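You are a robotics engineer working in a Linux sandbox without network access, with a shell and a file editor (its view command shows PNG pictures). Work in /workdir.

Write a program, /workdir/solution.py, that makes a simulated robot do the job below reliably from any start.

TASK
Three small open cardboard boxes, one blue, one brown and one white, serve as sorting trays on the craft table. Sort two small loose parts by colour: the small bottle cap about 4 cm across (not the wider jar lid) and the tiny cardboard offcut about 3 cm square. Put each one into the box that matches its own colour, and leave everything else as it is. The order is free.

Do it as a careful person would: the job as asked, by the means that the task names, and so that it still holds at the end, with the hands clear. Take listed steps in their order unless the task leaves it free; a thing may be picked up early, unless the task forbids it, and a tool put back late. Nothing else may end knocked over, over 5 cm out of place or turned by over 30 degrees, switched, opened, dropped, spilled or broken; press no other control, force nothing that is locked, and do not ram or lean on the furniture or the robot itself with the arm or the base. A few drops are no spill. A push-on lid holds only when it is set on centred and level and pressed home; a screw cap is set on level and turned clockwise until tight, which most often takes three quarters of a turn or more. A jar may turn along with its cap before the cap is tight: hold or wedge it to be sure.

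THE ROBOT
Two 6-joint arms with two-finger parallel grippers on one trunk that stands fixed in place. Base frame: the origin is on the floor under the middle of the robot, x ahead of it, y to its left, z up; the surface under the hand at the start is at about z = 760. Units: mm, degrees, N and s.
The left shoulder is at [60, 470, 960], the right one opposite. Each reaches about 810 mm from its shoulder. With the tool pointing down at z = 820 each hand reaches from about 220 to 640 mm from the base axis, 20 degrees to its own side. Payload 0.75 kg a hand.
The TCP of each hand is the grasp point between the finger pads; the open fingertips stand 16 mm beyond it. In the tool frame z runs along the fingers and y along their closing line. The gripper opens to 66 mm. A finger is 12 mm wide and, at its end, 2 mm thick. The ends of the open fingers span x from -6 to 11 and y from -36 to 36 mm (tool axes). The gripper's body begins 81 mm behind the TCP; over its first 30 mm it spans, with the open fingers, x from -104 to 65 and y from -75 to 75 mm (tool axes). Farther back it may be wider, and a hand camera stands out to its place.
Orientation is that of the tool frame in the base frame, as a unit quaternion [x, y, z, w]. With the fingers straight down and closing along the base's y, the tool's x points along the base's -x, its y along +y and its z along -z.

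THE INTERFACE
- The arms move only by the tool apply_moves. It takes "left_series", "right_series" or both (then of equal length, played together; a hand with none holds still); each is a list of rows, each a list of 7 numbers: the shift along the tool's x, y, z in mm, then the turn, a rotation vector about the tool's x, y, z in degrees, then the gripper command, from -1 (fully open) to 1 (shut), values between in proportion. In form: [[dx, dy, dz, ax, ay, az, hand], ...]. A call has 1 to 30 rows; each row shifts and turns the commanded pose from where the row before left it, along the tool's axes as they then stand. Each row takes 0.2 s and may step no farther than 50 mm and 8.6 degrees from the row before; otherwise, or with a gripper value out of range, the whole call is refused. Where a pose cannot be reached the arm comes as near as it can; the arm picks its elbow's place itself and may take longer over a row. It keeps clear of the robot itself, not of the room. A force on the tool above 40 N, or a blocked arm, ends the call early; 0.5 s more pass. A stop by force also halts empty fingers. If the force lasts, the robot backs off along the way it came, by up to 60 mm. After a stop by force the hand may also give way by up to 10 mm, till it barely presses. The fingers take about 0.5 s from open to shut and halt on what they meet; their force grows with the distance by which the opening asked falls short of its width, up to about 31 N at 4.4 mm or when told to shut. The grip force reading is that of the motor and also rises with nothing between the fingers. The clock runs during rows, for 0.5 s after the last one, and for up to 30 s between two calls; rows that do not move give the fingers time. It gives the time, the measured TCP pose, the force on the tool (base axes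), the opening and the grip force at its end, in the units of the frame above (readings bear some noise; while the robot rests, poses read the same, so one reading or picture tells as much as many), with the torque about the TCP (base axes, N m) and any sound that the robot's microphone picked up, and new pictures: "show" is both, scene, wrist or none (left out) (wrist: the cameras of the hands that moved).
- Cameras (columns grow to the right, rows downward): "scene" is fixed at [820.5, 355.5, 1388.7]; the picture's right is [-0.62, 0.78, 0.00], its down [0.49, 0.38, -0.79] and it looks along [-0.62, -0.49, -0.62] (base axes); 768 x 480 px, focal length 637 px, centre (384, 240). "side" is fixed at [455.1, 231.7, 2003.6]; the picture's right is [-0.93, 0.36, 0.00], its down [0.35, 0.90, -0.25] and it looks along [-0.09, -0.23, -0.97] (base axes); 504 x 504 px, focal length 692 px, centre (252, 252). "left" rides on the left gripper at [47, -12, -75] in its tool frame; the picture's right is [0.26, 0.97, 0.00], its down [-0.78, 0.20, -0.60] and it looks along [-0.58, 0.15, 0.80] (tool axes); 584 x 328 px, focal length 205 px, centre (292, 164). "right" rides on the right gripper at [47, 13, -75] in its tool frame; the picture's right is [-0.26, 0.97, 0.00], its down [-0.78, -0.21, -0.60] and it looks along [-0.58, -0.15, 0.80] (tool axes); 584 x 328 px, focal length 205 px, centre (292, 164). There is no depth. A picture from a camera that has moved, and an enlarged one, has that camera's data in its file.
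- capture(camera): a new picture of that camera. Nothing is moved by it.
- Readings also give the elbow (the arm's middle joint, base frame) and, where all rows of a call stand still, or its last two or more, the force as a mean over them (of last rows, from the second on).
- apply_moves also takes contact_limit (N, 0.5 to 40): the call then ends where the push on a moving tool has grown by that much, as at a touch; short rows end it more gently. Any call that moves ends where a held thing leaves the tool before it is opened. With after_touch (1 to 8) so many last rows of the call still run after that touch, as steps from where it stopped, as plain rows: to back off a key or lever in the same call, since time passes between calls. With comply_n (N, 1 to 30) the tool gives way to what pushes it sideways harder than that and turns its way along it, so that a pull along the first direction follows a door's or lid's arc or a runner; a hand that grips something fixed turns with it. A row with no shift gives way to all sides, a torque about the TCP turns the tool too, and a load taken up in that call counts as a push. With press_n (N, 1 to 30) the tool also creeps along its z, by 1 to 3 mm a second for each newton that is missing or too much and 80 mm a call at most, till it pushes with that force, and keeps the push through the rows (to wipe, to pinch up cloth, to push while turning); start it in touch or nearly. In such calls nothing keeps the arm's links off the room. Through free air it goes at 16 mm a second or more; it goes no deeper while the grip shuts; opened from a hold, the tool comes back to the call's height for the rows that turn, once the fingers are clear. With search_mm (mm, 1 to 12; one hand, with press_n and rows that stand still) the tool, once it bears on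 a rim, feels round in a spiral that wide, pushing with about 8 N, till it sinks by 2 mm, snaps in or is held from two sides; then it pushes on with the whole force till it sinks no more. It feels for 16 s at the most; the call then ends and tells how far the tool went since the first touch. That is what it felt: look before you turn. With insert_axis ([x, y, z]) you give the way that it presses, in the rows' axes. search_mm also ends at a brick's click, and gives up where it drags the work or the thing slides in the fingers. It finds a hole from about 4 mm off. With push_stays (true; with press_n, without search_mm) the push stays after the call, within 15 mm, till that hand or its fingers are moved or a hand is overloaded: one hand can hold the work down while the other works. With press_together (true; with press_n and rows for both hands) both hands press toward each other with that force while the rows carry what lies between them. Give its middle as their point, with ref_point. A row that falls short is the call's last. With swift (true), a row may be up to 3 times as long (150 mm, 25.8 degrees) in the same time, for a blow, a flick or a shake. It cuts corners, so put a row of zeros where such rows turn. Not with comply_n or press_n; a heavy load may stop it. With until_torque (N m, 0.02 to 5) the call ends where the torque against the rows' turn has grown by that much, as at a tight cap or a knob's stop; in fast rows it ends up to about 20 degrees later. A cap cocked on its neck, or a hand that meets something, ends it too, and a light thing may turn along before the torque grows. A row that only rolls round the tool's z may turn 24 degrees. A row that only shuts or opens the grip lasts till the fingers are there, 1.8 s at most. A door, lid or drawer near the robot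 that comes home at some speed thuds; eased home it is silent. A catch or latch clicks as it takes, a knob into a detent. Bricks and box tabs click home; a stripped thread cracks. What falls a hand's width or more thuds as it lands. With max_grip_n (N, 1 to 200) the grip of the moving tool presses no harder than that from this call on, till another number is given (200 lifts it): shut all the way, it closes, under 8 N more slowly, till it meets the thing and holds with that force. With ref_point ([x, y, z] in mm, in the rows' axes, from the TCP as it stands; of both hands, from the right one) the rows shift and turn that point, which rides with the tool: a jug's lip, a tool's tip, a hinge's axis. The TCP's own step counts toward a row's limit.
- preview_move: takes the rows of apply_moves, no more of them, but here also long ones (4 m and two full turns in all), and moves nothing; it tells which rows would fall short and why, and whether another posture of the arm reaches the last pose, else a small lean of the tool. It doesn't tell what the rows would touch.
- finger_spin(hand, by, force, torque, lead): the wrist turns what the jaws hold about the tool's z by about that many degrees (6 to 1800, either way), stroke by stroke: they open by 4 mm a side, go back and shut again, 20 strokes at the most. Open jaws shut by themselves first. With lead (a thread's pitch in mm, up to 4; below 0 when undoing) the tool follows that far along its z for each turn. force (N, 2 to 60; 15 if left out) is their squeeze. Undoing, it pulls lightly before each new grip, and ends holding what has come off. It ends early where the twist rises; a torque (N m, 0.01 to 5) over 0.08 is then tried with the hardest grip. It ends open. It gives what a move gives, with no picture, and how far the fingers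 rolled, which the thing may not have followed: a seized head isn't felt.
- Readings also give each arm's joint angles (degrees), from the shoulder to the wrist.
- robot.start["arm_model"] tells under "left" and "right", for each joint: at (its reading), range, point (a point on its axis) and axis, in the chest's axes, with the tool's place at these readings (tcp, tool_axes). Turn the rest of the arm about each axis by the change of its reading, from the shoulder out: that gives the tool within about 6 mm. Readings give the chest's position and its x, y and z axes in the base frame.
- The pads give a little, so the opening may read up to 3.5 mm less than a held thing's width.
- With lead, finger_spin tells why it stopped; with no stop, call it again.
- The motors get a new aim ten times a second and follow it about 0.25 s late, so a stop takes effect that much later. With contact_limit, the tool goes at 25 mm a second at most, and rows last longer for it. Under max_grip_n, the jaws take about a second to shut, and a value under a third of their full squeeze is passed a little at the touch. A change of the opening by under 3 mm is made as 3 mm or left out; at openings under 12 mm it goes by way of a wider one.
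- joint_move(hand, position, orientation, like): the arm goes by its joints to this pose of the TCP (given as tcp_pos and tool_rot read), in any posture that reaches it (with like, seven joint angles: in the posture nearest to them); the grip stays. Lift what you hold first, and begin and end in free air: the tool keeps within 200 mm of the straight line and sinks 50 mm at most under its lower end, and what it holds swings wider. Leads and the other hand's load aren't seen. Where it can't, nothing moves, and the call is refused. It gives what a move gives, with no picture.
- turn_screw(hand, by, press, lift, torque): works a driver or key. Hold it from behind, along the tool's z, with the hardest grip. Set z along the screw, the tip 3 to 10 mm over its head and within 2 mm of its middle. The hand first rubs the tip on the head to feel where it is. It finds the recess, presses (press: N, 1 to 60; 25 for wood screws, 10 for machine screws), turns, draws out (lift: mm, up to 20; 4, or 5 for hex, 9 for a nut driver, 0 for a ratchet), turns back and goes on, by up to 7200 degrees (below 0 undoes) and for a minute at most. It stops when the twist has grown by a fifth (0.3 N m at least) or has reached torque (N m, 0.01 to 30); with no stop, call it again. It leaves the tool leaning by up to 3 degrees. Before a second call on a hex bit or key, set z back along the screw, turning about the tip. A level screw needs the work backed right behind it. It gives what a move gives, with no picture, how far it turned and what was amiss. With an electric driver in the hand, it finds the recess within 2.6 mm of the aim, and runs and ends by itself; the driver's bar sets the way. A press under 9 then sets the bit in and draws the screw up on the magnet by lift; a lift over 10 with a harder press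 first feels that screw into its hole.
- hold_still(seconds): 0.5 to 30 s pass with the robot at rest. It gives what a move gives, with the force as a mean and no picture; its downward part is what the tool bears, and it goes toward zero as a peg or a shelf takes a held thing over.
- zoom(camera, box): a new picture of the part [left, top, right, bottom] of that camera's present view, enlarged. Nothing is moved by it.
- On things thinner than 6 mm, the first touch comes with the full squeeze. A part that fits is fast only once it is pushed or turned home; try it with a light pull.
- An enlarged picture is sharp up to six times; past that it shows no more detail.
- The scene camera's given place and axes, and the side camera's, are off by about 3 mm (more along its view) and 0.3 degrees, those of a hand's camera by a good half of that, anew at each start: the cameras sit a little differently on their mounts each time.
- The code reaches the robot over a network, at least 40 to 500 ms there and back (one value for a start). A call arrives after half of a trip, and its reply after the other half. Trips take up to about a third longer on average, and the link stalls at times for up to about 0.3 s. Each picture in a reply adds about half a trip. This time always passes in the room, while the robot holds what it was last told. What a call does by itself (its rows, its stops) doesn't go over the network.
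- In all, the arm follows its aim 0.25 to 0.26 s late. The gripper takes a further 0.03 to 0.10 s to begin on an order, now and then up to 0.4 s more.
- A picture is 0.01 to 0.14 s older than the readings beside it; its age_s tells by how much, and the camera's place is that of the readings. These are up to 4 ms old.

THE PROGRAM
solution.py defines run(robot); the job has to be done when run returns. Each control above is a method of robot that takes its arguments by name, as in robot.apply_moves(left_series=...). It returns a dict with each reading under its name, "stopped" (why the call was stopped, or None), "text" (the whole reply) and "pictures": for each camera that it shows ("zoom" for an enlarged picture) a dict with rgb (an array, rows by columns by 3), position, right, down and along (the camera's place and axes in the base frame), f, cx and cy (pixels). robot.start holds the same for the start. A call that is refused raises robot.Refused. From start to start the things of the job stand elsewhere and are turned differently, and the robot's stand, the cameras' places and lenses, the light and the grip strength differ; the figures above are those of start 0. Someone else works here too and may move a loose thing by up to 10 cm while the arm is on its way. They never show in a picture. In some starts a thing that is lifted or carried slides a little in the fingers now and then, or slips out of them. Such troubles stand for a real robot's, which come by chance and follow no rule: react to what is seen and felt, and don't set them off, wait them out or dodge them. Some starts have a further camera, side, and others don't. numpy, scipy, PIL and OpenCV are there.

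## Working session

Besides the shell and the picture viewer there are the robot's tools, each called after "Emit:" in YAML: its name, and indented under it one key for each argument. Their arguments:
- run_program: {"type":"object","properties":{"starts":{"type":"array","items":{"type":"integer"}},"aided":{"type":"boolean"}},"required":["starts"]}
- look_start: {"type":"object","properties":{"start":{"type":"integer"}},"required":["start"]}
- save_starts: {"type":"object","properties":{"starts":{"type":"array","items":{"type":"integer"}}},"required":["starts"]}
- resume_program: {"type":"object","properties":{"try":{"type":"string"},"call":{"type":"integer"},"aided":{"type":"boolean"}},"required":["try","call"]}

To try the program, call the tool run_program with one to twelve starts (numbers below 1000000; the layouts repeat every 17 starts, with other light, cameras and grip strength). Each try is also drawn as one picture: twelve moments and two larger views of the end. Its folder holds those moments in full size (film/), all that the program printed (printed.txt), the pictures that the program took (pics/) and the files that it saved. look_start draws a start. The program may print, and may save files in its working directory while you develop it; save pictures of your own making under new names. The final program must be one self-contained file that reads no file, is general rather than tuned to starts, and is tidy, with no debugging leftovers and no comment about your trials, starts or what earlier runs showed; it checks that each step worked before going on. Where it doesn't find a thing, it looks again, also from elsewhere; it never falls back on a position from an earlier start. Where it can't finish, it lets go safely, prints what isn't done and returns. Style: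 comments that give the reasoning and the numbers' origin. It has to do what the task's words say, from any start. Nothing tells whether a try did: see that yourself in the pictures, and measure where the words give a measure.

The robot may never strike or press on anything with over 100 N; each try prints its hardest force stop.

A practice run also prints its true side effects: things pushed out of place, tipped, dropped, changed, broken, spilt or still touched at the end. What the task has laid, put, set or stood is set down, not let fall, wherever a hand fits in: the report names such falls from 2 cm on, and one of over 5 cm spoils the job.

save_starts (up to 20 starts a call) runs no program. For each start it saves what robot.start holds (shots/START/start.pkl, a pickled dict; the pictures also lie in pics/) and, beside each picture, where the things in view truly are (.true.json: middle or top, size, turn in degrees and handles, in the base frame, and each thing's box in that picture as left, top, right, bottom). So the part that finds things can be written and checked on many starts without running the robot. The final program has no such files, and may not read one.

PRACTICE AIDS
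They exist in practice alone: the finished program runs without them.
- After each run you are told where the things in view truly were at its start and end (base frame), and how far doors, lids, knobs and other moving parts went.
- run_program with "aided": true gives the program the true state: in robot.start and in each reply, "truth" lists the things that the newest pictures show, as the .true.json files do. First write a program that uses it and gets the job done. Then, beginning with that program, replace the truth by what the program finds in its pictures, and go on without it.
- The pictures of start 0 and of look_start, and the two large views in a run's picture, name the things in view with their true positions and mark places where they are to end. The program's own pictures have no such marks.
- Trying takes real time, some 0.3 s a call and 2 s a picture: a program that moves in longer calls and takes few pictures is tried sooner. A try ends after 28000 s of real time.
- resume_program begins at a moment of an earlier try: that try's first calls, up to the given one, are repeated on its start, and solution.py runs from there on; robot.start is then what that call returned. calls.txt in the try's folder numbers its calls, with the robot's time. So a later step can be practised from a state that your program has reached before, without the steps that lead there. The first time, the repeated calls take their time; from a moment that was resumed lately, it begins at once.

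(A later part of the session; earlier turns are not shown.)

Emit:
run_program:
  starts: [0,3,14,1,4]
  aided: true

```text
start 0: the program ran to its end; ended at 224 s after 129 calls; force stops 0; side effects: none; picture: runs/009_start0/film.png
truly, at the start (base frame, mm): lid middle [370.0, -150.0, 768.0], turned -90.0 degrees; blue cardboard box middle [543.0, -20.0, 785.0], turned -86.0 degrees; cardboard offcut middle [401.0, 4.0, 762.0], turned 73.0 degrees; brown cardboard box middle [496.0, 107.0, 785.0], turned -105.0 degrees; white cardboard box middle [470.0, -300.0, 795.0], turned -90.0 degrees
truly, at the end (base frame, mm): lid middle [569.0, -5.0, 772.0], turned -82.0 degrees; blue cardboard box middle [549.0, -16.0, 785.0], turned -89.0 degrees; cardboard offcut middle [493.0, 109.0, 766.0], turned 76.0 degrees; brown cardboard box middle [497.0, 110.0, 785.0], turned -105.0 degrees; white cardboard box middle [470.0, -300.0, 795.0], turned -90.0 degrees; lid middle [585.0, 335.0, 767.0], turned -90.0 degrees; blue cardboard drawer middle [657.0, -426.0, 852.0], slid to 0.0 (shut 0.0, open 82.0); yellow cardboard drawer middle [657.0, -515.0, 852.0], slid to 0.0 (shut 0.0, open 82.0)
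truly, parts that move: blue cardboard drawer slides from 0 (shut) to 82 (open) mm: 0 at the start, 0 to 0 on the way, 0 at the end; yellow cardboard drawer slides from 0 (shut) to 82 (open) mm: 0 at the start, 0 to 0 on the way, 0 at the end; white cardboard drawer slides from 0 (shut) to 82 (open) mm: 0 at the start, 0 to 0 on the way, 0 at the end; green cardboard drawer slides from 0 (shut) to 82 (open) mm: 0 at the start, 0 to 0 on the way, 0 at the end; red cardboard drawer slides from 0 (shut) to 82 (open) mm: 0 at the start, 0 to 0 on the way, 0 at the end; brown cardboard drawer slides from 0 (shut) to 82 (open) mm: 0 at the start, 0 to 0 on the way, 0 at the end
The cap is in the blue box.
The offcut is in the brown box.

start 3: the program ran to its end; ended at 901 s after 556 calls; force stops 0; side effects: blue box was pushed out of place; blue box is still touched; picture: runs/009_start3/film.png
truly, at the start (base frame, mm): lid middle [320.0, -100.0, 768.0], turned -90.0 degrees; blue cardboard box middle [457.0, -98.0, 785.0], turned -67.0 degrees; cardboard offcut middle [344.0, 115.0, 762.0], turned 32.0 degrees; brown cardboard box middle [425.0, 101.0, 785.0], turned -103.0 degrees; white cardboard box middle [420.0, -250.0, 795.0], turned -90.0 degrees; blue cardboard drawer middle [607.0, -376.0, 852.0], slid to 0.0 (shut 0.0, open 82.0); white cardboard drawer middle [607.0, -376.0, 787.0], slid to 0.0 (shut 0.0, open 82.0); smooth cardboard piece middle [604.0, -9.0, 762.0], turned 179.0 degrees; ribbed cardboard piece middle [612.0, 17.0, 766.0], turned -165.0 degrees; cardboard drawer organiser middle [615.0, -465.0, 829.0], turned -90.0 degrees; green cardboard drawer middle [607.0, -465.0, 787.0], slid to 0.0 (shut 0.0, open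 82.0)
truly, at the end (base frame, mm): lid middle [298.0, -368.0, 1040.0], turned -79.0 degrees; blue cardboard box middle [282.0, -370.0, 1053.0], turned 0.0 degrees; cardboard offcut middle [413.0, 75.0, 766.0], turned -6.0 degrees; brown cardboard box middle [427.0, 97.0, 785.0], turned -102.0 degrees; white cardboard box middle [420.0, -250.0, 795.0], turned -90.0 degrees; lid middle [535.0, 385.0, 767.0], turned -90.0 degrees; narrow card strip middle [477.0, 524.0, 761.0], turned -94.0 degrees; narrow card strip middle [505.0, 530.0, 761.0], turned -87.0 degrees; cardboard drawer organiser middle [615.0, -465.0, 829.0], turned -90.0 degrees; gummed tape strip middle [565.0, 535.0, 761.0], its own corners [[543.0, 581.0, 763.0], [539.0, 491.0, 763.0], [587.0, 489.0, 763.0], [591.0, 579.0, 763.0]], 100% lying open; glue jar middle [640.0, 385.0, 794.0], turned -90.0 degrees
truly, parts that move: blue cardboard drawer slides from 0 (shut) to 82 (open) mm: 0 at the start, 0 to 0 on the way, 0 at the end; white cardboard drawer slides from 0 (shut) to 82 (open) mm: 0 at the start, 0 to 0 on the way, 0 at the end; green cardboard drawer slides from 0 (shut) to 82 (open) mm: 0 at the start, 0 to 0 on the way, 0 at the end; red cardboard drawer slides from 0 (shut) to 82 (open) mm: 0 at the start, 0 to 0 on the way, 0 at the end; brown cardboard drawer slides from 0 (shut) to 82 (open) mm: 0 at the start, 0 to 0 on the way, 0 at the end; yellow cardboard drawer slides from 0 (shut) to 82 (open) mm: 0 at the start, 0 to 0 on the way, 0 at the end; moistener roller turns from 0 (shut) to 360 (open) degrees: -0 at the start, -0 to -0 on the way, -0 at the end
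Setback: the cap is not where it was seen
Setback: the cap is not where it was seen
Setback: the cap is not where it was seen
Setback: the brown box is not under the hand
Setback: the cap is not where it was seen
Setback: the cap is not where it was seen
Setback: the cap is not where it was seen
Setback: the cap is not where it was seen
Setback: the cap is not where it was seen
Not done: the cap has not been seen in the blue box.
The offcut is in the brown box.

start 14: the program ran to its end; ended at 201 s after 95 calls; force stops 0; side effects: none; picture: runs/009_start14/film.png
truly, at the start (base frame, mm): lid middle [420.0, -100.0, 768.0], turned -90.0 degrees; blue cardboard box middle [520.0, -37.0, 785.0], turned 14.0 degrees; cardboard offcut middle [373.0, 104.0, 762.0], turned -117.0 degrees; brown cardboard box middle [458.0, 96.0, 785.0], turned -13.0 degrees; white cardboard box middle [520.0, -250.0, 795.0], turned -90.0 degrees; lid middle [635.0, 385.0, 767.0], turned -90.0 degrees; blue cardboard drawer middle [707.0, -376.0, 852.0], slid to 0.0 (shut 0.0, open 82.0); ribbed cardboard piece middle [712.0, 17.0, 766.0], turned -165.0 degrees; smooth cardboard piece middle [704.0, -9.0, 762.0], turned 179.0 degrees; white cardboard drawer middle [707.0, -376.0, 787.0], slid to 0.0 (shut 0.0, open 82.0)
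truly, at the end (base frame, mm): lid middle [547.0, -30.0, 772.0], turned -166.0 degrees; blue cardboard box middle [528.0, -36.0, 785.0], turned 15.0 degrees; cardboard offcut middle [458.0, 83.0, 766.0], turned -12.0 degrees; brown cardboard box middle [460.0, 95.0, 785.0], turned -13.0 degrees; white cardboard box middle [520.0, -250.0, 795.0], turned -90.0 degrees; narrow card strip middle [577.0, 524.0, 761.0], turned -94.0 degrees; lid middle [635.0, 385.0, 767.0], turned -90.0 degrees
truly, parts that move: blue cardboard drawer slides from 0 (shut) to 82 (open) mm: 0 at the start, 0 to 0 on the way, 0 at the end; white cardboard drawer slides from 0 (shut) to 82 (open) mm: 0 at the start, 0 to 0 on the way, 0 at the end; yellow cardboard drawer slides from 0 (shut) to 82 (open) mm: 0 at the start, 0 to 0 on the way, 0 at the end; green cardboard drawer slides from 0 (shut) to 82 (open) mm: 0 at the start, 0 to 0 on the way, 0 at the end; red cardboard drawer slides from 0 (shut) to 82 (open) mm: 0 at the start, 0 to 0 on the way, 0 at the end; brown cardboard drawer slides from 0 (shut) to 82 (open) mm: 0 at the start, 0 to 0 on the way, 0 at the end
The cap is in the blue box.
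The offcut is in the brown box.

start 1: the program ran to its end; ended at 486 s after 239 calls; force stops 1, the hardest at 40 N; side effects: none; picture: runs/009_start1/film.png
truly, at the start (base frame, mm): lid middle [320.0, -100.0, 768.0], turned -90.0 degrees; blue cardboard box middle [537.0, -152.0, 785.0], turned 103.0 degrees; cardboard offcut middle [424.0, -25.0, 762.0], turned -99.0 degrees; brown cardboard box middle [433.0, 166.0, 785.0], turned -88.0 degrees; white cardboard box middle [420.0, -250.0, 795.0], turned -90.0 degrees; ribbed cardboard piece middle [612.0, 17.0, 766.0], turned -165.0 degrees; lid middle [535.0, 385.0, 767.0], turned -90.0 degrees; smooth cardboard piece middle [604.0, -9.0, 762.0], turned 179.0 degrees
truly, at the end (base frame, mm): lid middle [539.0, -152.0, 772.0], turned -78.0 degrees; blue cardboard box middle [538.0, -151.0, 785.0], turned 103.0 degrees; cardboard offcut middle [461.0, -43.0, 762.0], turned -96.0 degrees; brown cardboard box middle [433.0, 166.0, 785.0], turned -88.0 degrees; white cardboard box middle [420.0, -250.0, 795.0], turned -90.0 degrees; blue cardboard drawer middle [607.0, -375.0, 852.0], slid to 0.0 (shut 0.0, open 82.0); lid middle [535.0, 385.0, 767.0], turned -90.0 degrees; yellow cardboard drawer middle [607.0, -465.0, 852.0], slid to 0.0 (shut 0.0, open 82.0); narrow card strip middle [477.0, 524.0, 761.0], turned -94.0 degrees; narrow card strip middle [505.0, 530.0, 761.0], turned -87.0 degrees; cardboard drawer organiser middle [615.0, -465.0, 829.0], turned -90.0 degrees; red cardboard drawer middle [607.0, -555.0, 852.0], slid to 0.0 (shut 0.0, open 82.0); white cardboard drawer middle [607.0, -375.0, 787.0], slid to 0.0 (shut 0.0, open 82.0); green cardboard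 drawer middle [607.0, -465.0, 787.0], slid to 0.0 (shut 0.0, open 82.0); gummed tape strip middle [565.0, 535.0, 761.0], its own corners [[543.0, 581.0, 763.0], [539.0, 491.0, 763.0], [587.0, 489.0, 763.0], [591.0, 579.0, 763.0]], 100% lying open; glue jar middle [640.0, 385.0, 794.0], turned -90.0 degrees
truly, parts that move: blue cardboard drawer slides from 0 (shut) to 82 (open) mm: 0 at the start, 0 to 0 on the way, 0 at the end; yellow cardboard drawer slides from 0 (shut) to 82 (open) mm: 0 at the start, 0 to 0 on the way, 0 at the end; white cardboard drawer slides from 0 (shut) to 82 (open) mm: 0 at the start, 0 to 0 on the way, 0 at the end; red cardboard drawer slides from 0 (shut) to 82 (open) mm: 0 at the start, 0 to 0 on the way, 0 at the end; green cardboard drawer slides from 0 (shut) to 82 (open) mm: 0 at the start, 0 to 0 on the way, 0 at the end
Setback: stopped in row 2 (left hand): the force on the tool passed its limit at 40 N (the readings are from after the stop); the commanded pose is now the measured one
Setback: the fingers met something beside the offcut
Setback: the fingers missed the offcut
Setback: the fingers missed the offcut
Setback: the fingers met something beside the offcut
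Setback: a box has been moved
Setback: the fingers met something beside the offcut
Setback: the fingers met something beside the offcut
The cap is in the blue box.
Not done: the offcut has not been seen in the brown box.

start 4: the program ran to its end; ended at 233 s after 121 calls; force stops 0; side effects: none; picture: runs/009_start4/film.png
truly, at the start (base frame, mm): lid middle [370.0, -150.0, 768.0], turned -90.0 degrees; blue cardboard box middle [478.0, -104.0, 785.0], turned -61.0 degrees; cardboard offcut middle [286.0, 120.0, 762.0], turned -58.0 degrees; brown cardboard box middle [458.0, 73.0, 785.0], turned 111.0 degrees; white cardboard box middle [470.0, -300.0, 795.0], turned -90.0 degrees; smooth cardboard piece middle [654.0, -59.0, 762.0], turned 179.0 degrees; ribbed cardboard piece middle [662.0, -33.0, 766.0], turned -165.0 degrees
truly, at the end (base frame, mm): lid middle [479.0, -99.0, 772.0], turned -43.0 degrees; blue cardboard box middle [481.0, -101.0, 785.0], turned -61.0 degrees; cardboard offcut middle [463.0, 72.0, 766.0], turned -68.0 degrees; brown cardboard box middle [459.0, 73.0, 785.0], turned 111.0 degrees; white cardboard box middle [470.0, -300.0, 795.0], turned -90.0 degrees; narrow card strip middle [527.0, 474.0, 761.0], turned -94.0 degrees; lid middle [585.0, 335.0, 767.0], turned -90.0 degrees; narrow card strip middle [555.0, 480.0, 761.0], turned -87.0 degrees; blue cardboard drawer middle [657.0, -426.0, 852.0], slid to 0.0 (shut 0.0, open 82.0); yellow cardboard drawer middle [657.0, -515.0, 852.0], slid to 0.0 (shut 0.0, open 82.0)
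truly, parts that move: yellow cardboard drawer slides from 0 (shut) to 82 (open) mm: 0 at the start, 0 to 0 on the way, 0 at the end; blue cardboard drawer slides from 0 (shut) to 82 (open) mm: 0 at the start, 0 to 0 on the way, 0 at the end; white cardboard drawer slides from 0 (shut) to 82 (open) mm: 0 at the start, 0 to 0 on the way, 0 at the end
Setback: a box has been moved
The cap is in the blue box.
The offcut is in the brown box.
```

```bash
cd /workdir && grep -v "^search_\|^plan_" runs/009_start3/dev.txt | cut -c1-230 | sed -n 1,110p
```

```text
  mv#1 l [ 300.  370. 1050.][0. 0. 0.] err [0.3 1.1 4.9][ 0.2 -0.5 -0.9] lead [-0.7 -0.9  0.8  0.7 -0.4 -0.4] F [10.5 -5.9  7.5] w66.0
  mv#2 r [ 300. -370. 1050.][0. 0. 0.] err [-1.9 -1.1  3.7][-0.2 -0.7  0.5] lead [ 0.1 -0.5  0.2 -0.2  0.2 -0.2] F [10.6  6.4  4.7] w66.0
SURVEY ['box/bl [457.3 -99.9] 113.3 s0.94', 'box/br [425.3  98.8] 76.3 s0.88', 'box/wh [ 419.8 -250.7] 89.7 s1.00', 'cap/bl [ 321.8 -101.8] 0.0 s0.80', 'off/br [347.5 111.8] 30.0 s0.22'] 9.6s
  mv#4 r [ 404.8 -250.7  940. ][0. 0. 0.] err [1.2 0.9 0.7][-0.  -0.1  0.1] lead [ 0.1  0.3  0.  -0.2 -0.2  0.2] F [-13.1  -9.   -1.8] w66.0
LOOK#5 [-0.3  0.7 -7.2] [ 0.9 -1.5  0. ] sd[0.6 1.  0.7] ['box/bl [457.2 -99.6] 113.4 s0.81', 'box/wh [ 419.8 -250.9] 89.9 s0.65'] 1.1s
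  mv#6 r [ 321.8 -101.8  865. ][-10.   0.   0.] err [ 1.4 -1.2  1. ][-0.1 -0.2 -0.2] lead [ 0.2  0.5 -0.2  0.1 -0.5  0. ] F [ -8.8 -13.2   1.2] w66.0
LOOK#7 [-0.1  1.4 -7.5] [ 1.6 -2.3  0. ] sd[0.7 0.6 0.7] ['box/bl [457.7 -99.2] 113.5 s1.00'] 0.7s
OPEN 58 58.0
  mv#9 r [ 318.  -100.2  825. ][-10.   0.   0.] err [2.7 0.8 2.8][ 0.  -0.6  0.1] lead [ 0.1  0.6  0.7  0.2 -0.3 -0.1] F [2.8 2.7 6.3] w58.0
  mv#10 r [ 318.  -100.2  825. ][-10.   0.   0.] err [-0.6 -1.4 -0.6][ 0.  -0.3 -0.2] lead [-0.   0.8  0.3  0.7 -0.1 -0.6] F [3.  2.9 5.2] w58.0
  mv#11 r [ 318.  -100.2  825. ][-10.   0.   0.] err [-1.7 -1.1 -2. ][ 0.1  0.4 -0.1] lead [-0.1  0.7 -0.6  0.5  0.3 -0.3] F [ -9.7 -11.7   1.4] w58.0
  mv#12 r [ 318.  -100.2  825. ][-10.   0.   0.] err [ 2.3 -0.6  0.9][ 0.2 -0.5 -0.2] lead [-0.1 -1.5 -0.4  0.3  0.1  0.1] F [-1.1 -2.6 -8.2] w58.0
WATCH ({'blue', 'white', 'brown'}, set())  1.9s
LOOK#14 [-0.   1.7 -7.5] [ 1.7 -2.6  0. ] sd[0.7 0.5 0.7] ['box/bl [458.1 -99.1] 113.6 s0.95'] 1.4s
  mv#15 r [ 317.5 -100.   785. ][-10.   0.   0.] err [1.  0.1 2.6][-0.5 -0.1  0. ] lead [-0.   0.7  0.5  0.4 -0.5 -0.4] F [2.7 3.5 4.9] w58.0
WATCH ({'blue', 'white', 'brown'}, set())  2.0s
LOOK#17 [ 0.1  1.8 -7.6] [ 1.2 -2.8  0. ] sd[0.6 0.4 0.7] ['box/bl [458.5 -99. ] 113.7 s0.80'] 1.5s
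  mv#18 r [316.8 -99.8 781.6][-10.5  -0.1   0.1] err [-1.   0.1  0.1][-0.5 -0.1  0.1] lead [-0.   0.9  0.2  0.5 -0.2 -0.5] F [2.1 3.3 6. ] w58.0
  mv#19 r [316.5 -99.8 775.7][-11.   -0.2   0.2] err [-0.6  0.2  0.3][ 0.   0.1 -0. ] lead [-0.   0.9  0.2  0.4 -0.3 -0.4] F [1.  3.4 5.8] w58.0
  mv#20 r [316.5 -99.8 771.6][-11.   -0.1   0.2] err [-0.5  0.2 -0.7][0. 0. 0.] lead [-0.1  0.8  0.2  0.4 -0.2 -0.5] F [0.  2.9 5.8] w58.0
  mv#21 r [316.5 -99.7 768.4][-11.   -0.1   0.2] err [-0.4  0.  -0.5][0. 0. 0.] lead [-0.1  0.8  0.1  0.4 -0.1 -0.5] F [0.6 1.7 5.9] w58.0
  mv#22 r [316.5 -99.8 765.4][-11.   -0.1   0.2] err [-0.5 -1.  -1. ][ 0.   0.1 -0.3] lead [-0.2  0.6  0.2  0.5 -0.5 -0.6] F [-2.  -2.7  4.6] w58.0
LOWER False [ 316.  -100.7  764.4][-11.    0.   -0.1] goal [316.5 -99.8 765. ][-10.   0.   0.]
SHUT 32.6 13.3 [316.6 -99.6 764. ][-10.8   0.1   0.4]
  mv#24 r [ 316.6 -100.2  865. ][-10.8   0.1   0.4] err [-1.  -1.9  0.7][-0.2  0.1 -0.5] lead [-0.1 -1.4 -0.4  0.3 -0.3 -0.4] F [ 0.1  0.2 -8.5] w32.6
  mv#25 r [458.5 -99.  865. ][23.7  0.   0. ] err [-3.   1.5  2. ][0.2 0.3 0.2] lead [-0.4  0.6 -0.2  0.1 -0.4 -0.4] F [-13.6 -11.8  -0.4] w32.6
  mv#26 r [458.5 -99.  865. ][23.7  0.   0. ] err [ 1.7 -1.7 -2. ][ 0.2 -0.1 -0.2] lead [-0.2  0.5  0.1 -0.1 -0.  -0. ] F [5.9 6.7 4.3] w32.6
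WATCH ({'blue', 'white', 'brown'}, set())  1.7s
LOOK#28 [ 0.1  1.8 -7.6] [ 2.1 -1.3  0. ] sd[0.7 0.5 0.6] ['box/bl [ 457.7 -100.2] 113.4 s0.88'] 1.6s
  mv#29 r [ 457.7 -100.2  827.3][23.4  0.   0. ] err [ 1.1 -1.6  1.8][-0.4 -0.  -0.3] lead [-0.1  0.6  0.4  0.2 -0.5 -0.2] F [4.3 3.7 4.9] w32.6
  mv#30 r [ 457.7 -100.2  827.3][23.4  0.   0. ] err [-0.2  0.3 -2.5][-0.2  0.   0.1] lead [ 0.1  0.5  0.2  0.2 -0.1 -0.4] F [4.6 3.6 4.8] w32.6
WATCH ({'blue', 'white', 'brown'}, {'blue'}) ['box/bl [ 470.6 -105. ] 23.0 s0.59', 'box/br [425.3  98.8] 76.3 s0.88', 'box/wh [ 419.8 -250.9] 89.9 s0.65'] 2.1s
LOOK#32 [ 0.1  1.7 -7.8] [ 3.2 -0.4  0. ] sd[0.7 0.5 0.6] ['box/bl [ 469.5 -105.7] 23.4 s0.70'] 2.1s
  mv#33 r [458.7 -99.1 865. ][23.  -0.1  0.1] err [-1.1  1.  -4.3][ 0.3  0.7 -0. ] lead [ 0.  -2.4  0.4  0.  -0.4 -0.2] F [-1.4 -1.8 -9.3] w32.6
  mv#34 r [ 469.5 -105.7  865. ][-66.6   0.    0. ] err [0.9 0.6 3.7][0.2 0.2 0.6] lead [-0.1 -1.8  0.1 -0.1  0.   0.5] F [20.9 19.7 -0.4] w32.6
WATCH ({'blue', 'white', 'brown'}, set())  2.1s
LOOK#36 [ 0.1  1.7 -7.8] [ 3.2 -0.4  0. ] sd[0.7 0.5 0.6] [] 1.7s
  mv#37 r [ 469.5 -105.7  827.3][-66.6   0.    0. ] err [ 0.1 -2.1 -0.4][-0.8 -0.  -0.3] lead [ 0.1  0.5  0.2 -0.1 -0.4 -0.2] F [-0.8 -1.4  4.5] w32.6
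  mv#38 r [ 469.5 -105.7  827.3][-66.6   0.    0. ] err [ 1.1 -0.1 -0.6][-0.   0.1  0.3] lead [ 0.2  0.5 -0.5 -0.2  0.1 -0. ] F [-12.2 -10.7   0.9] w32.6
WATCH ({'blue', 'brown'}, set())  2.0s
LOOK#40 [ 0.1  1.7 -7.8] [ 3.2 -0.4  0. ] sd[0.7 0.5 0.6] [] 2.0s
  mv#41 r [ 469.5 -105.7  822.7][-66.6   0.    0. ] err [ 0.1  0.4 -0.9][-0.2 -0.2  0.1] lead [ 0.1  0.4  0.4  0.  -0.1 -0.2] F [ 0.  -1.5  4.6] w32.6
  mv#42 r [ 469.5 -105.7  815.8][-66.8  -0.2   0.1] err [-1.   0.1  1.6][0. 0. 0.] lead [ 0.   0.7  0.2  0.  -0.3 -0.3] F [3.4 2.7 5.5] w32.6
  mv#43 r [ 469.5 -105.7  811.4][-66.8  -0.2   0.1] err [-0.5  0.5  0.6][ 0.  -0.2 -0. ] lead [-0.1  0.7  0.3  0.2 -0.5 -0.5] F [3.5 3.6 4.8] w32.6
  mv#44 r [ 469.5 -105.7  806. ][-66.8  -0.4   0. ] err [-0.4  0.6 -0.8][-0.   0.2  0. ] lead [-0.1  0.7  0.2  0.  -0.3 -0.5] F [2.  1.5 4.7] w32.6
  mv#45 r [ 469.5 -105.7  799.2][-66.8  -0.2   0.1] err [-0.3 -0.3 -0.7][ 0.  -0.2 -0. ] lead [-0.2  0.7  0.2  0.2 -0.2 -0.6] F [1.3 3.5 5.1] w32.6
  mv#46 r [ 469.5 -105.7  792.5][-66.8  -0.4   0. ] err [ 0.1 -0.2  1.1][-0.   0.2  0. ] lead [-0.1  0.8  0.1  0.  -0.2 -0.4] F [4.1 3.5 5. ] w32.6
  mv#47 r [ 469.5 -105.7  787.6][-66.8  -0.2   0.1] err [-1.1 -1.3 -2.2][ 0.  -0.1 -0.1] lead [-0.1  0.9 -0.3  0.1  0.2 -0.4] F [-0.4  0.3  4.8] w32.6
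  mv#48 r [ 469.2 -106.2  779.4][-66.8  -0.3  -0. ] err [-2.  -2.2 -4.6][ 0.  -0.1 -0.7] lead [-0.   0.6 -0.5  0.1 -0.3 -0.4] F [-14.9 -13.4   3.5] w32.6
  mv#49 r [ 467.5 -108.   771.8][-66.8  -0.4  -0.7] err [ 0.4  0.2 -0.2][0. 0. 0.] lead [-0.   0.4 -0.3  0.1 -0.4 -0.4] F [-14.9 -13.7   3.5] w32.6
  mv#50 r [ 468.2 -107.4  769.1][-66.8  -0.4  -0.7] err [0.9 0.5 0.1][ 0.  -0.1  0.1] lead [-0.   0.3  0.   0.2 -0.6 -0.5] F [-17.1 -15.2   3.7] w32.6
  mv#51 r [ 469.3 -106.5  766.7][-66.8  -0.5  -0.7] err [2.  1.6 1.7][0.  0.3 0.5] lead [ 0.   0.5 -0.1 -0.  -0.3 -0.2] F [-12.2 -10.3   4.4] w32.6
  mv#52 r [ 470.8 -105.1  765.9][-66.7  -0.2  -0.2] err [1.1 1.  2.4][ 0.1 -0.1  0.2] lead [-0.   0.6  0.7  0.2 -0.6 -0.3] F [4.4 4.1 8. ] w32.6
LOWER True [ 473.5 -102.2  768.9][-66.4  -0.2   0.5] goal [ 469.5 -105.7  767.3][-66.6   0.    0. ]
OPEN 39.6 34.6
  mv#55 r [ 472.9 -102.4  865. ][-66.4  -0.1   0.6] err [-0.4 -0.5 -6.2][-0.1 -0.  -0.8] lead [ 0.1 -2.4  0.1 -0.1 -0.1 -0.1] F [-1.8 -1.6 -8.9] w34.6
OPEN 66.0 34.9
LOOK#57 [ 0.1  1.7 -7.8] [ 3.2 -0.4  0. ] sd[0.7 0.5 0.6] [] 1.0s
  mv#58 r [ 300. -370. 1050.][0. 0. 0.] err [-2.3 -0.6  8.6][-0.2 -1.5  1.2] lead [ 0.4 -0.6  0.7 -0.5  0.1  0.3] F [10.3  6.1  4.3] w35.0
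SURVEY ['box/bl [ 469.5 -105.7] 23.4 s0.70', 'box/br [425.3  98.8] 76.3 s0.88', 'box/wh [ 419.8 -250.9] 89.9 s0.65', 'cap/bl [523.2 376.5] 0.0 s0.22', 'off/br [348.2 111.8] 30.0 s0.20'] 11.5s
  mv#60 r [ 450.6 -109.1  940. ][ 0.  -3.   2.7] err [ 0.3  3.2 -0.8][ 0.1 -0.1 -0.5] lead [ 0.  -0.4  1.  -0.1 -0.5 -0.1] F [-18.5 -18.3  -6.1] w35.1
  mv#61 r [ 450.6 -109.1  940. ][ 0.  -3.   2.7] err [-1.  2. -6.][ 0.1  0.6 -0.2] lead [-0.3 -2.3  1.2  0.  -0.5 -0.2] F [18.4 19.4  2.5] w35.1
LOOK#62 [ 0.1  1.7 -7.8] [ 3.2 -0.4  0. ] sd[0.7 0.5 0.6] [] 0.7s
  mv#63 r [ 446.7 -112.7  940. ][ 0.  -3.   2.7] err [ 0.7 -0.6 -0.9][-0.1 -0.2 -0.2] lead [-0.3 -2.3  1.1  0.1 -0.3 -0.4] F [19.8 18.6  2.4] w35.1
LOOK#64 [ 0.1  1.7 -7.8] [ 3.2 -0.4  0. ] sd[0.7 0.5 0.6] [] 0.7s
  mv#65 r [ 300. -370. 1050.][0. 0. 0.] err [-5.7 -3.1  2.7][-0.3 -0.9  0.9] lead [ 0.4 -0.3 -0.  -0.6  0.4  0. ] F [11.4  5.4  5. ] w35.2
  mv#66 l [508.2 376.5 940. ][ 0.  0. -0.] err [-0.5  0.3 -3.9][-0.   0.3 -0.2] lead [-0.   0.2 -0.7  1.   0.5 -0.1] F [-19.7   3.4  -4.6] w66.0
LOOK#67 [0. 0. 0.] [0. 0. 0.] sd[2.5 2.5 4. ] [] 0.9s
  mv#68 l [ 300.  370. 1050.][0. 0. 0.] err [3.4 5.  2.7][ 0.  -0.7 -0.2] lead [-1.4 -1.2  0.6  0.9  0.4 -1.4] F [12.9 -3.3  5.2] w66.0
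  mv#69 r [377.  -86.2 940. ][0. 0. 0.] err [-0.2 -0.7  1.7][-0.  -0.6 -0.3] lead [ 0.1  0.9 -0.7  0.   0.4 -0.2] F [-13.3 -17.   -5.5] w35.3
LOOK#70 [-0.1  1.8 -7.7] [ 2.5 -2.   0. ] sd[0.5 0.5 0.6] ['box/br [426.1 100.3] 76.4 s0.78'] 1.2s
  mv#71 r [ 404.8 -250.9  940. ][0. 0. 0.] err [-1.6  0.6 -0.3][-0.   0.   0.4] lead [-0.1 -1.2 -0.1 -0.1  0.1 -0.1] F [14.4 10.3  1.3] w35.4
LOOK#72 [-0.1  1.8 -7.7] [ 2.5 -2.   0. ] sd[0.5 0.5 0.6] [] 0.7s
  mv#73 r [ 300. -370. 1050.][0. 0. 0.] err [-3.3  1.1  5.2][-0.2 -0.9  0.6] lead [-0.4 -0.3  0.3 -0.5  0.1 -0.6] F [10.9  7.1  4.8] w35.4
  mv#74 l [410.3  98.8 940. ][ 0.  0. -0.] err [-3.9 -4.1 -0. ][ 0.1 -0.3  0.7] lead [-0.4  0.1  0.2  0.2 -0.3 -0.3] F [-17.1  18.7  -5.8] w66.0
  mv#75 l [410.3  98.8 940. ][ 0.  0. -0.] err [ 1.5 -1.7 -0.1][ 0.   0.  -0.3] lead [ 0.  -1.8  0.9 -0.  -0.3  0. ] F [ 17. -19.   3.] w66.0
LOOK#76 [ 1.6 -0.7 -2.4] [4.3 8.4 0. ] sd[1.9 1.5 1.3] ['box/br [425.8  99.8] 76.5 s0.78'] 1.1s
  mv#77 l [ 300.  370. 1050.][0. 0. 0.] err [-6.1  0.6  1.6][-0.  -0.3 -1.1] lead [-0.2 -0.2 -0.2  0.6  0.4 -0.2] F [11.1 -7.   4.8] w66.0
  mv#78 r [ 325.5 -262.1  940. ][0. 0. 0.] err [-0.  -1.5 -0.2][-0.2 -0.2 -0.1] lead [ 0.2  0.7 -0.6 -0.3 -0.  -0.1] F [-10.6  -8.9  -2.1] w35.6
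LOOK#79 [-0.1  1.8 -7.7] [ 2.5 -2.   0. ] sd[0.5 0.5 0.6] [] 0.7s
  mv#80 r [ 300. -370. 1050.][0. 0. 0.] err [-4.4  1.1  1.8][-0.4 -0.6  0.5] lead [-0.4 -0.3 -1.  -0.1  0.4 -0.8] F [  0.8   1.6 -10.1] w35.6
  mv#81 l [346.1 146.5 940. ][ 0.  0. -0.] err [ 1.8  1.3 -1.2][-0.2 -0.3  0.2] lead [-0.3  0.4 -0.5  0.2  0.1 -0.3] F [-10.4  13.8  -3.6] w66.0
LOOK#82 [ 2.  -0.9 -2.6] [4.3 8.2 0. ] sd[1.5 0.9 1. ] ['box/br [425.5  99.3] 76.9 s0.95'] 0.6s
  mv#83 l [ 300.  370. 1050.][0. 0. 0.] err [ 2.2 -2.9  3. ][-0.1 -0.5 -0.9] lead [ 0.1 -1.5  0.9  0.3  0.5  0. ] F [11.3 -6.6  4.9] w66.0
  mv#84 r [285. -80. 940.][0. 0. 0.] err [ 0.1 -3.6 -1.9][-0.1 -0.5 -0.5] lead [ 0.   0.9 -1.3  0.5  0.7 -0.2] F [ -8.2 -16.   -5.1] w35.8
  mv#85 r [285. -80. 940.][0. 0. 0.] err [0.6 1.3 0.4][-0.2 -0.2 -0.1] lead [-0.2  0.6 -0.9  0.7  0.5 -0.6] F [ -8.6 -16.2  -4.5] w35.8
LOOK#86 [-0.1  1.8 -7.7] [ 2.5 -2.   0. ] sd[0.5 0.5 0.6] [] 0.7s
  mv#87 r [385. -80. 940.][0. 0. 0.] err [-1.   2.3  2.3][0.2 0.  0.1] lead [-0.4  0.5 -0.2  0.5 -0.  -0.6] F [-15.6 -16.9  -5.5] w35.9
LOOK#88 [-0.2  1.7 -7.6] [ 2.2 -3.   0. ] sd[0.5 0.6 0.6] ['box/br [425.8 100.1] 76.7 s0.70'] 0.7s
  mv#89 r [469.3 -94.  940. ][ 0.  -6.   5.3] err [-0.2 -1.9 -1.2][ 0.   0.2 -0.1] lead [-0.3  0.6 -0.7  0.5 -0.2 -0.4] F [-18.3 -15.2  -5.3] w35.9
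LOOK#90 [-0.2  1.7 -7.6] [ 2.2 -3.   0. ] sd[0.5 0.6 0.6] [] 0.7s
  mv#91 r [ 541.4 -112.4  940. ][  0.  -16.2  11.7] err [-1.  -1.2 -0.4][-0.   0.6  0.1] lead [-0.1  0.4  0.4  0.  -0.7 -0.2] F [-1.   0.6  3.9] w35.9
LOOK#92 [-0.2  1.7 -7.6] [ 2.2 -3.   0. ] sd[0.5 0.6 0.6] [] 1.0s
  mv#93 r [ 285. -240.  940.][0. 0. 0.] err [ 1.1 -1.   1.4][-0.1 -0.6  0.2] lead [ 0.2 -1.   0.1 -0.   0.6  0.1] F [12.9 10.1 -1.2] w36.0
LOOK#94 [-0.2  1.7 -7.6] [ 2.2 -3.   0. ] sd[0.5 0.6 0.6] [] 0.6s
  mv#95 r [ 385. -240.  940.][0. 0. 0.] err [-3.  -3.5  0.5][-0.   0.3  0.2] lead [ 0.2  1.1 -1.2 -0.1  0.6  0.3] F [-13.   -8.4  -4.3] w36.0
  mv#96 r [ 385. -240.  940.][0. 0. 0.] err [ 0.3  0.2 -0.1][-0.   0.4  0.1] lead [ 0.4  0.8 -0.8 -0.6  0.1  0.5] F [-12.4 -11.2  -3.9] w36.0
LOOK#97 [-0.2  1.7 -7.6] [ 2.2 -3.   0. ] sd[0.5 0.6 0.6] [] 0.7s
  mv#98 r [ 485. -240.  940.][0. 0. 0.] err [ 3.2 -1.5 -0.2][ 0.1  0.2 -0.4] lead [ 0.1  0.1  0.4 -0.3 -0.6  0.1] F [-19.1 -10.1  -5. ] w36.1
  mv#99 r [ 485. -240.  940.][0. 0. 0.] err [ 1.   1.4 -0.6][-0.2  0.1  0.3] lead [ 0.2 -1.8  0.8 -0.  -0.7  0. ] F [21.9 11.2  1.7] w36.1
LOOK#100 [-0.2  1.7 -7.6] [ 2.2 -3.   0. ] sd[0.5 0.6 0.6] [] 0.6s
  mv#101 r [ 565.6 -248.3  940. ][ 0.  -7.4  3.1] err [-0.1  2.1 -0.6][-0.  -0.   0.6] lead [-0.1  0.4 -0.4 -0.3 -0.4 -0.1] F [-21.8  -8.8  -3.9] w36.1
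LOOK#102 [-0.2  1.7 -7.6] [ 2.2 -3.   0. ] sd[0.5 0.6 0.6] [] 0.6s
  mv#103 r [ 300. -370. 1050.][0. 0. 0.] err [-3.5 -1.1  2.3][-0.  -1.1  0.7] lead [ 0.1  0.1 -0.5 -0.7  0.8  0.1] F [11.   5.6  4.2] w36.2
  mv#104 l [285.  80. 940.][ 0.  0. -0.] err [ 0.5  1.8 -0.5][ 0.1 -0.1  0.4] lead [-0.2  0.5 -0.4  0.1 -0.   0. ] F [-9.  16.7 -5.4] w66.0
LOOK#105 [ 2.4 -1.3 -2.8] [4.4 7.1 0. ] sd[1.  0.7 0.8] ['box/br [425.  100.3] 76.7 s0.97'] 0.9s
  mv#106 l [385.  80. 940.][ 0.  0. -0.] err [0.6 0.5 1.3][0.2 0.1 0.2] lead [ 0.   0.3  0.2 -0.3 -0.4  0.3] F [-17.1  18.7  -6.1] w66.0
LOOK#107 [ 2.3 -1.2 -2.7] [3.3 7.2 0. ] sd[0.9 0.6 0.7] ['box/br [426.  100.2] 76.6 s0.88'] 0.7s
  mv#108 l [469.3  94.  940. ][ 0.  -6.  -5.3] err [ 0.8 -1.2  0.7][-0.2  0.1  0.2] lead [ 0.2 -0.2  0.9  0.1 -1.3  0.2] F [-19.9  17.6  -4.3] w66.0
LOOK#109 [ 2.2 -1.2 -2.5] [3.  6.1 0. ] sd[0.9 0.7 0.7] ['box/br [426.2 101. ] 76.6 s0.90'] 0.6s
```

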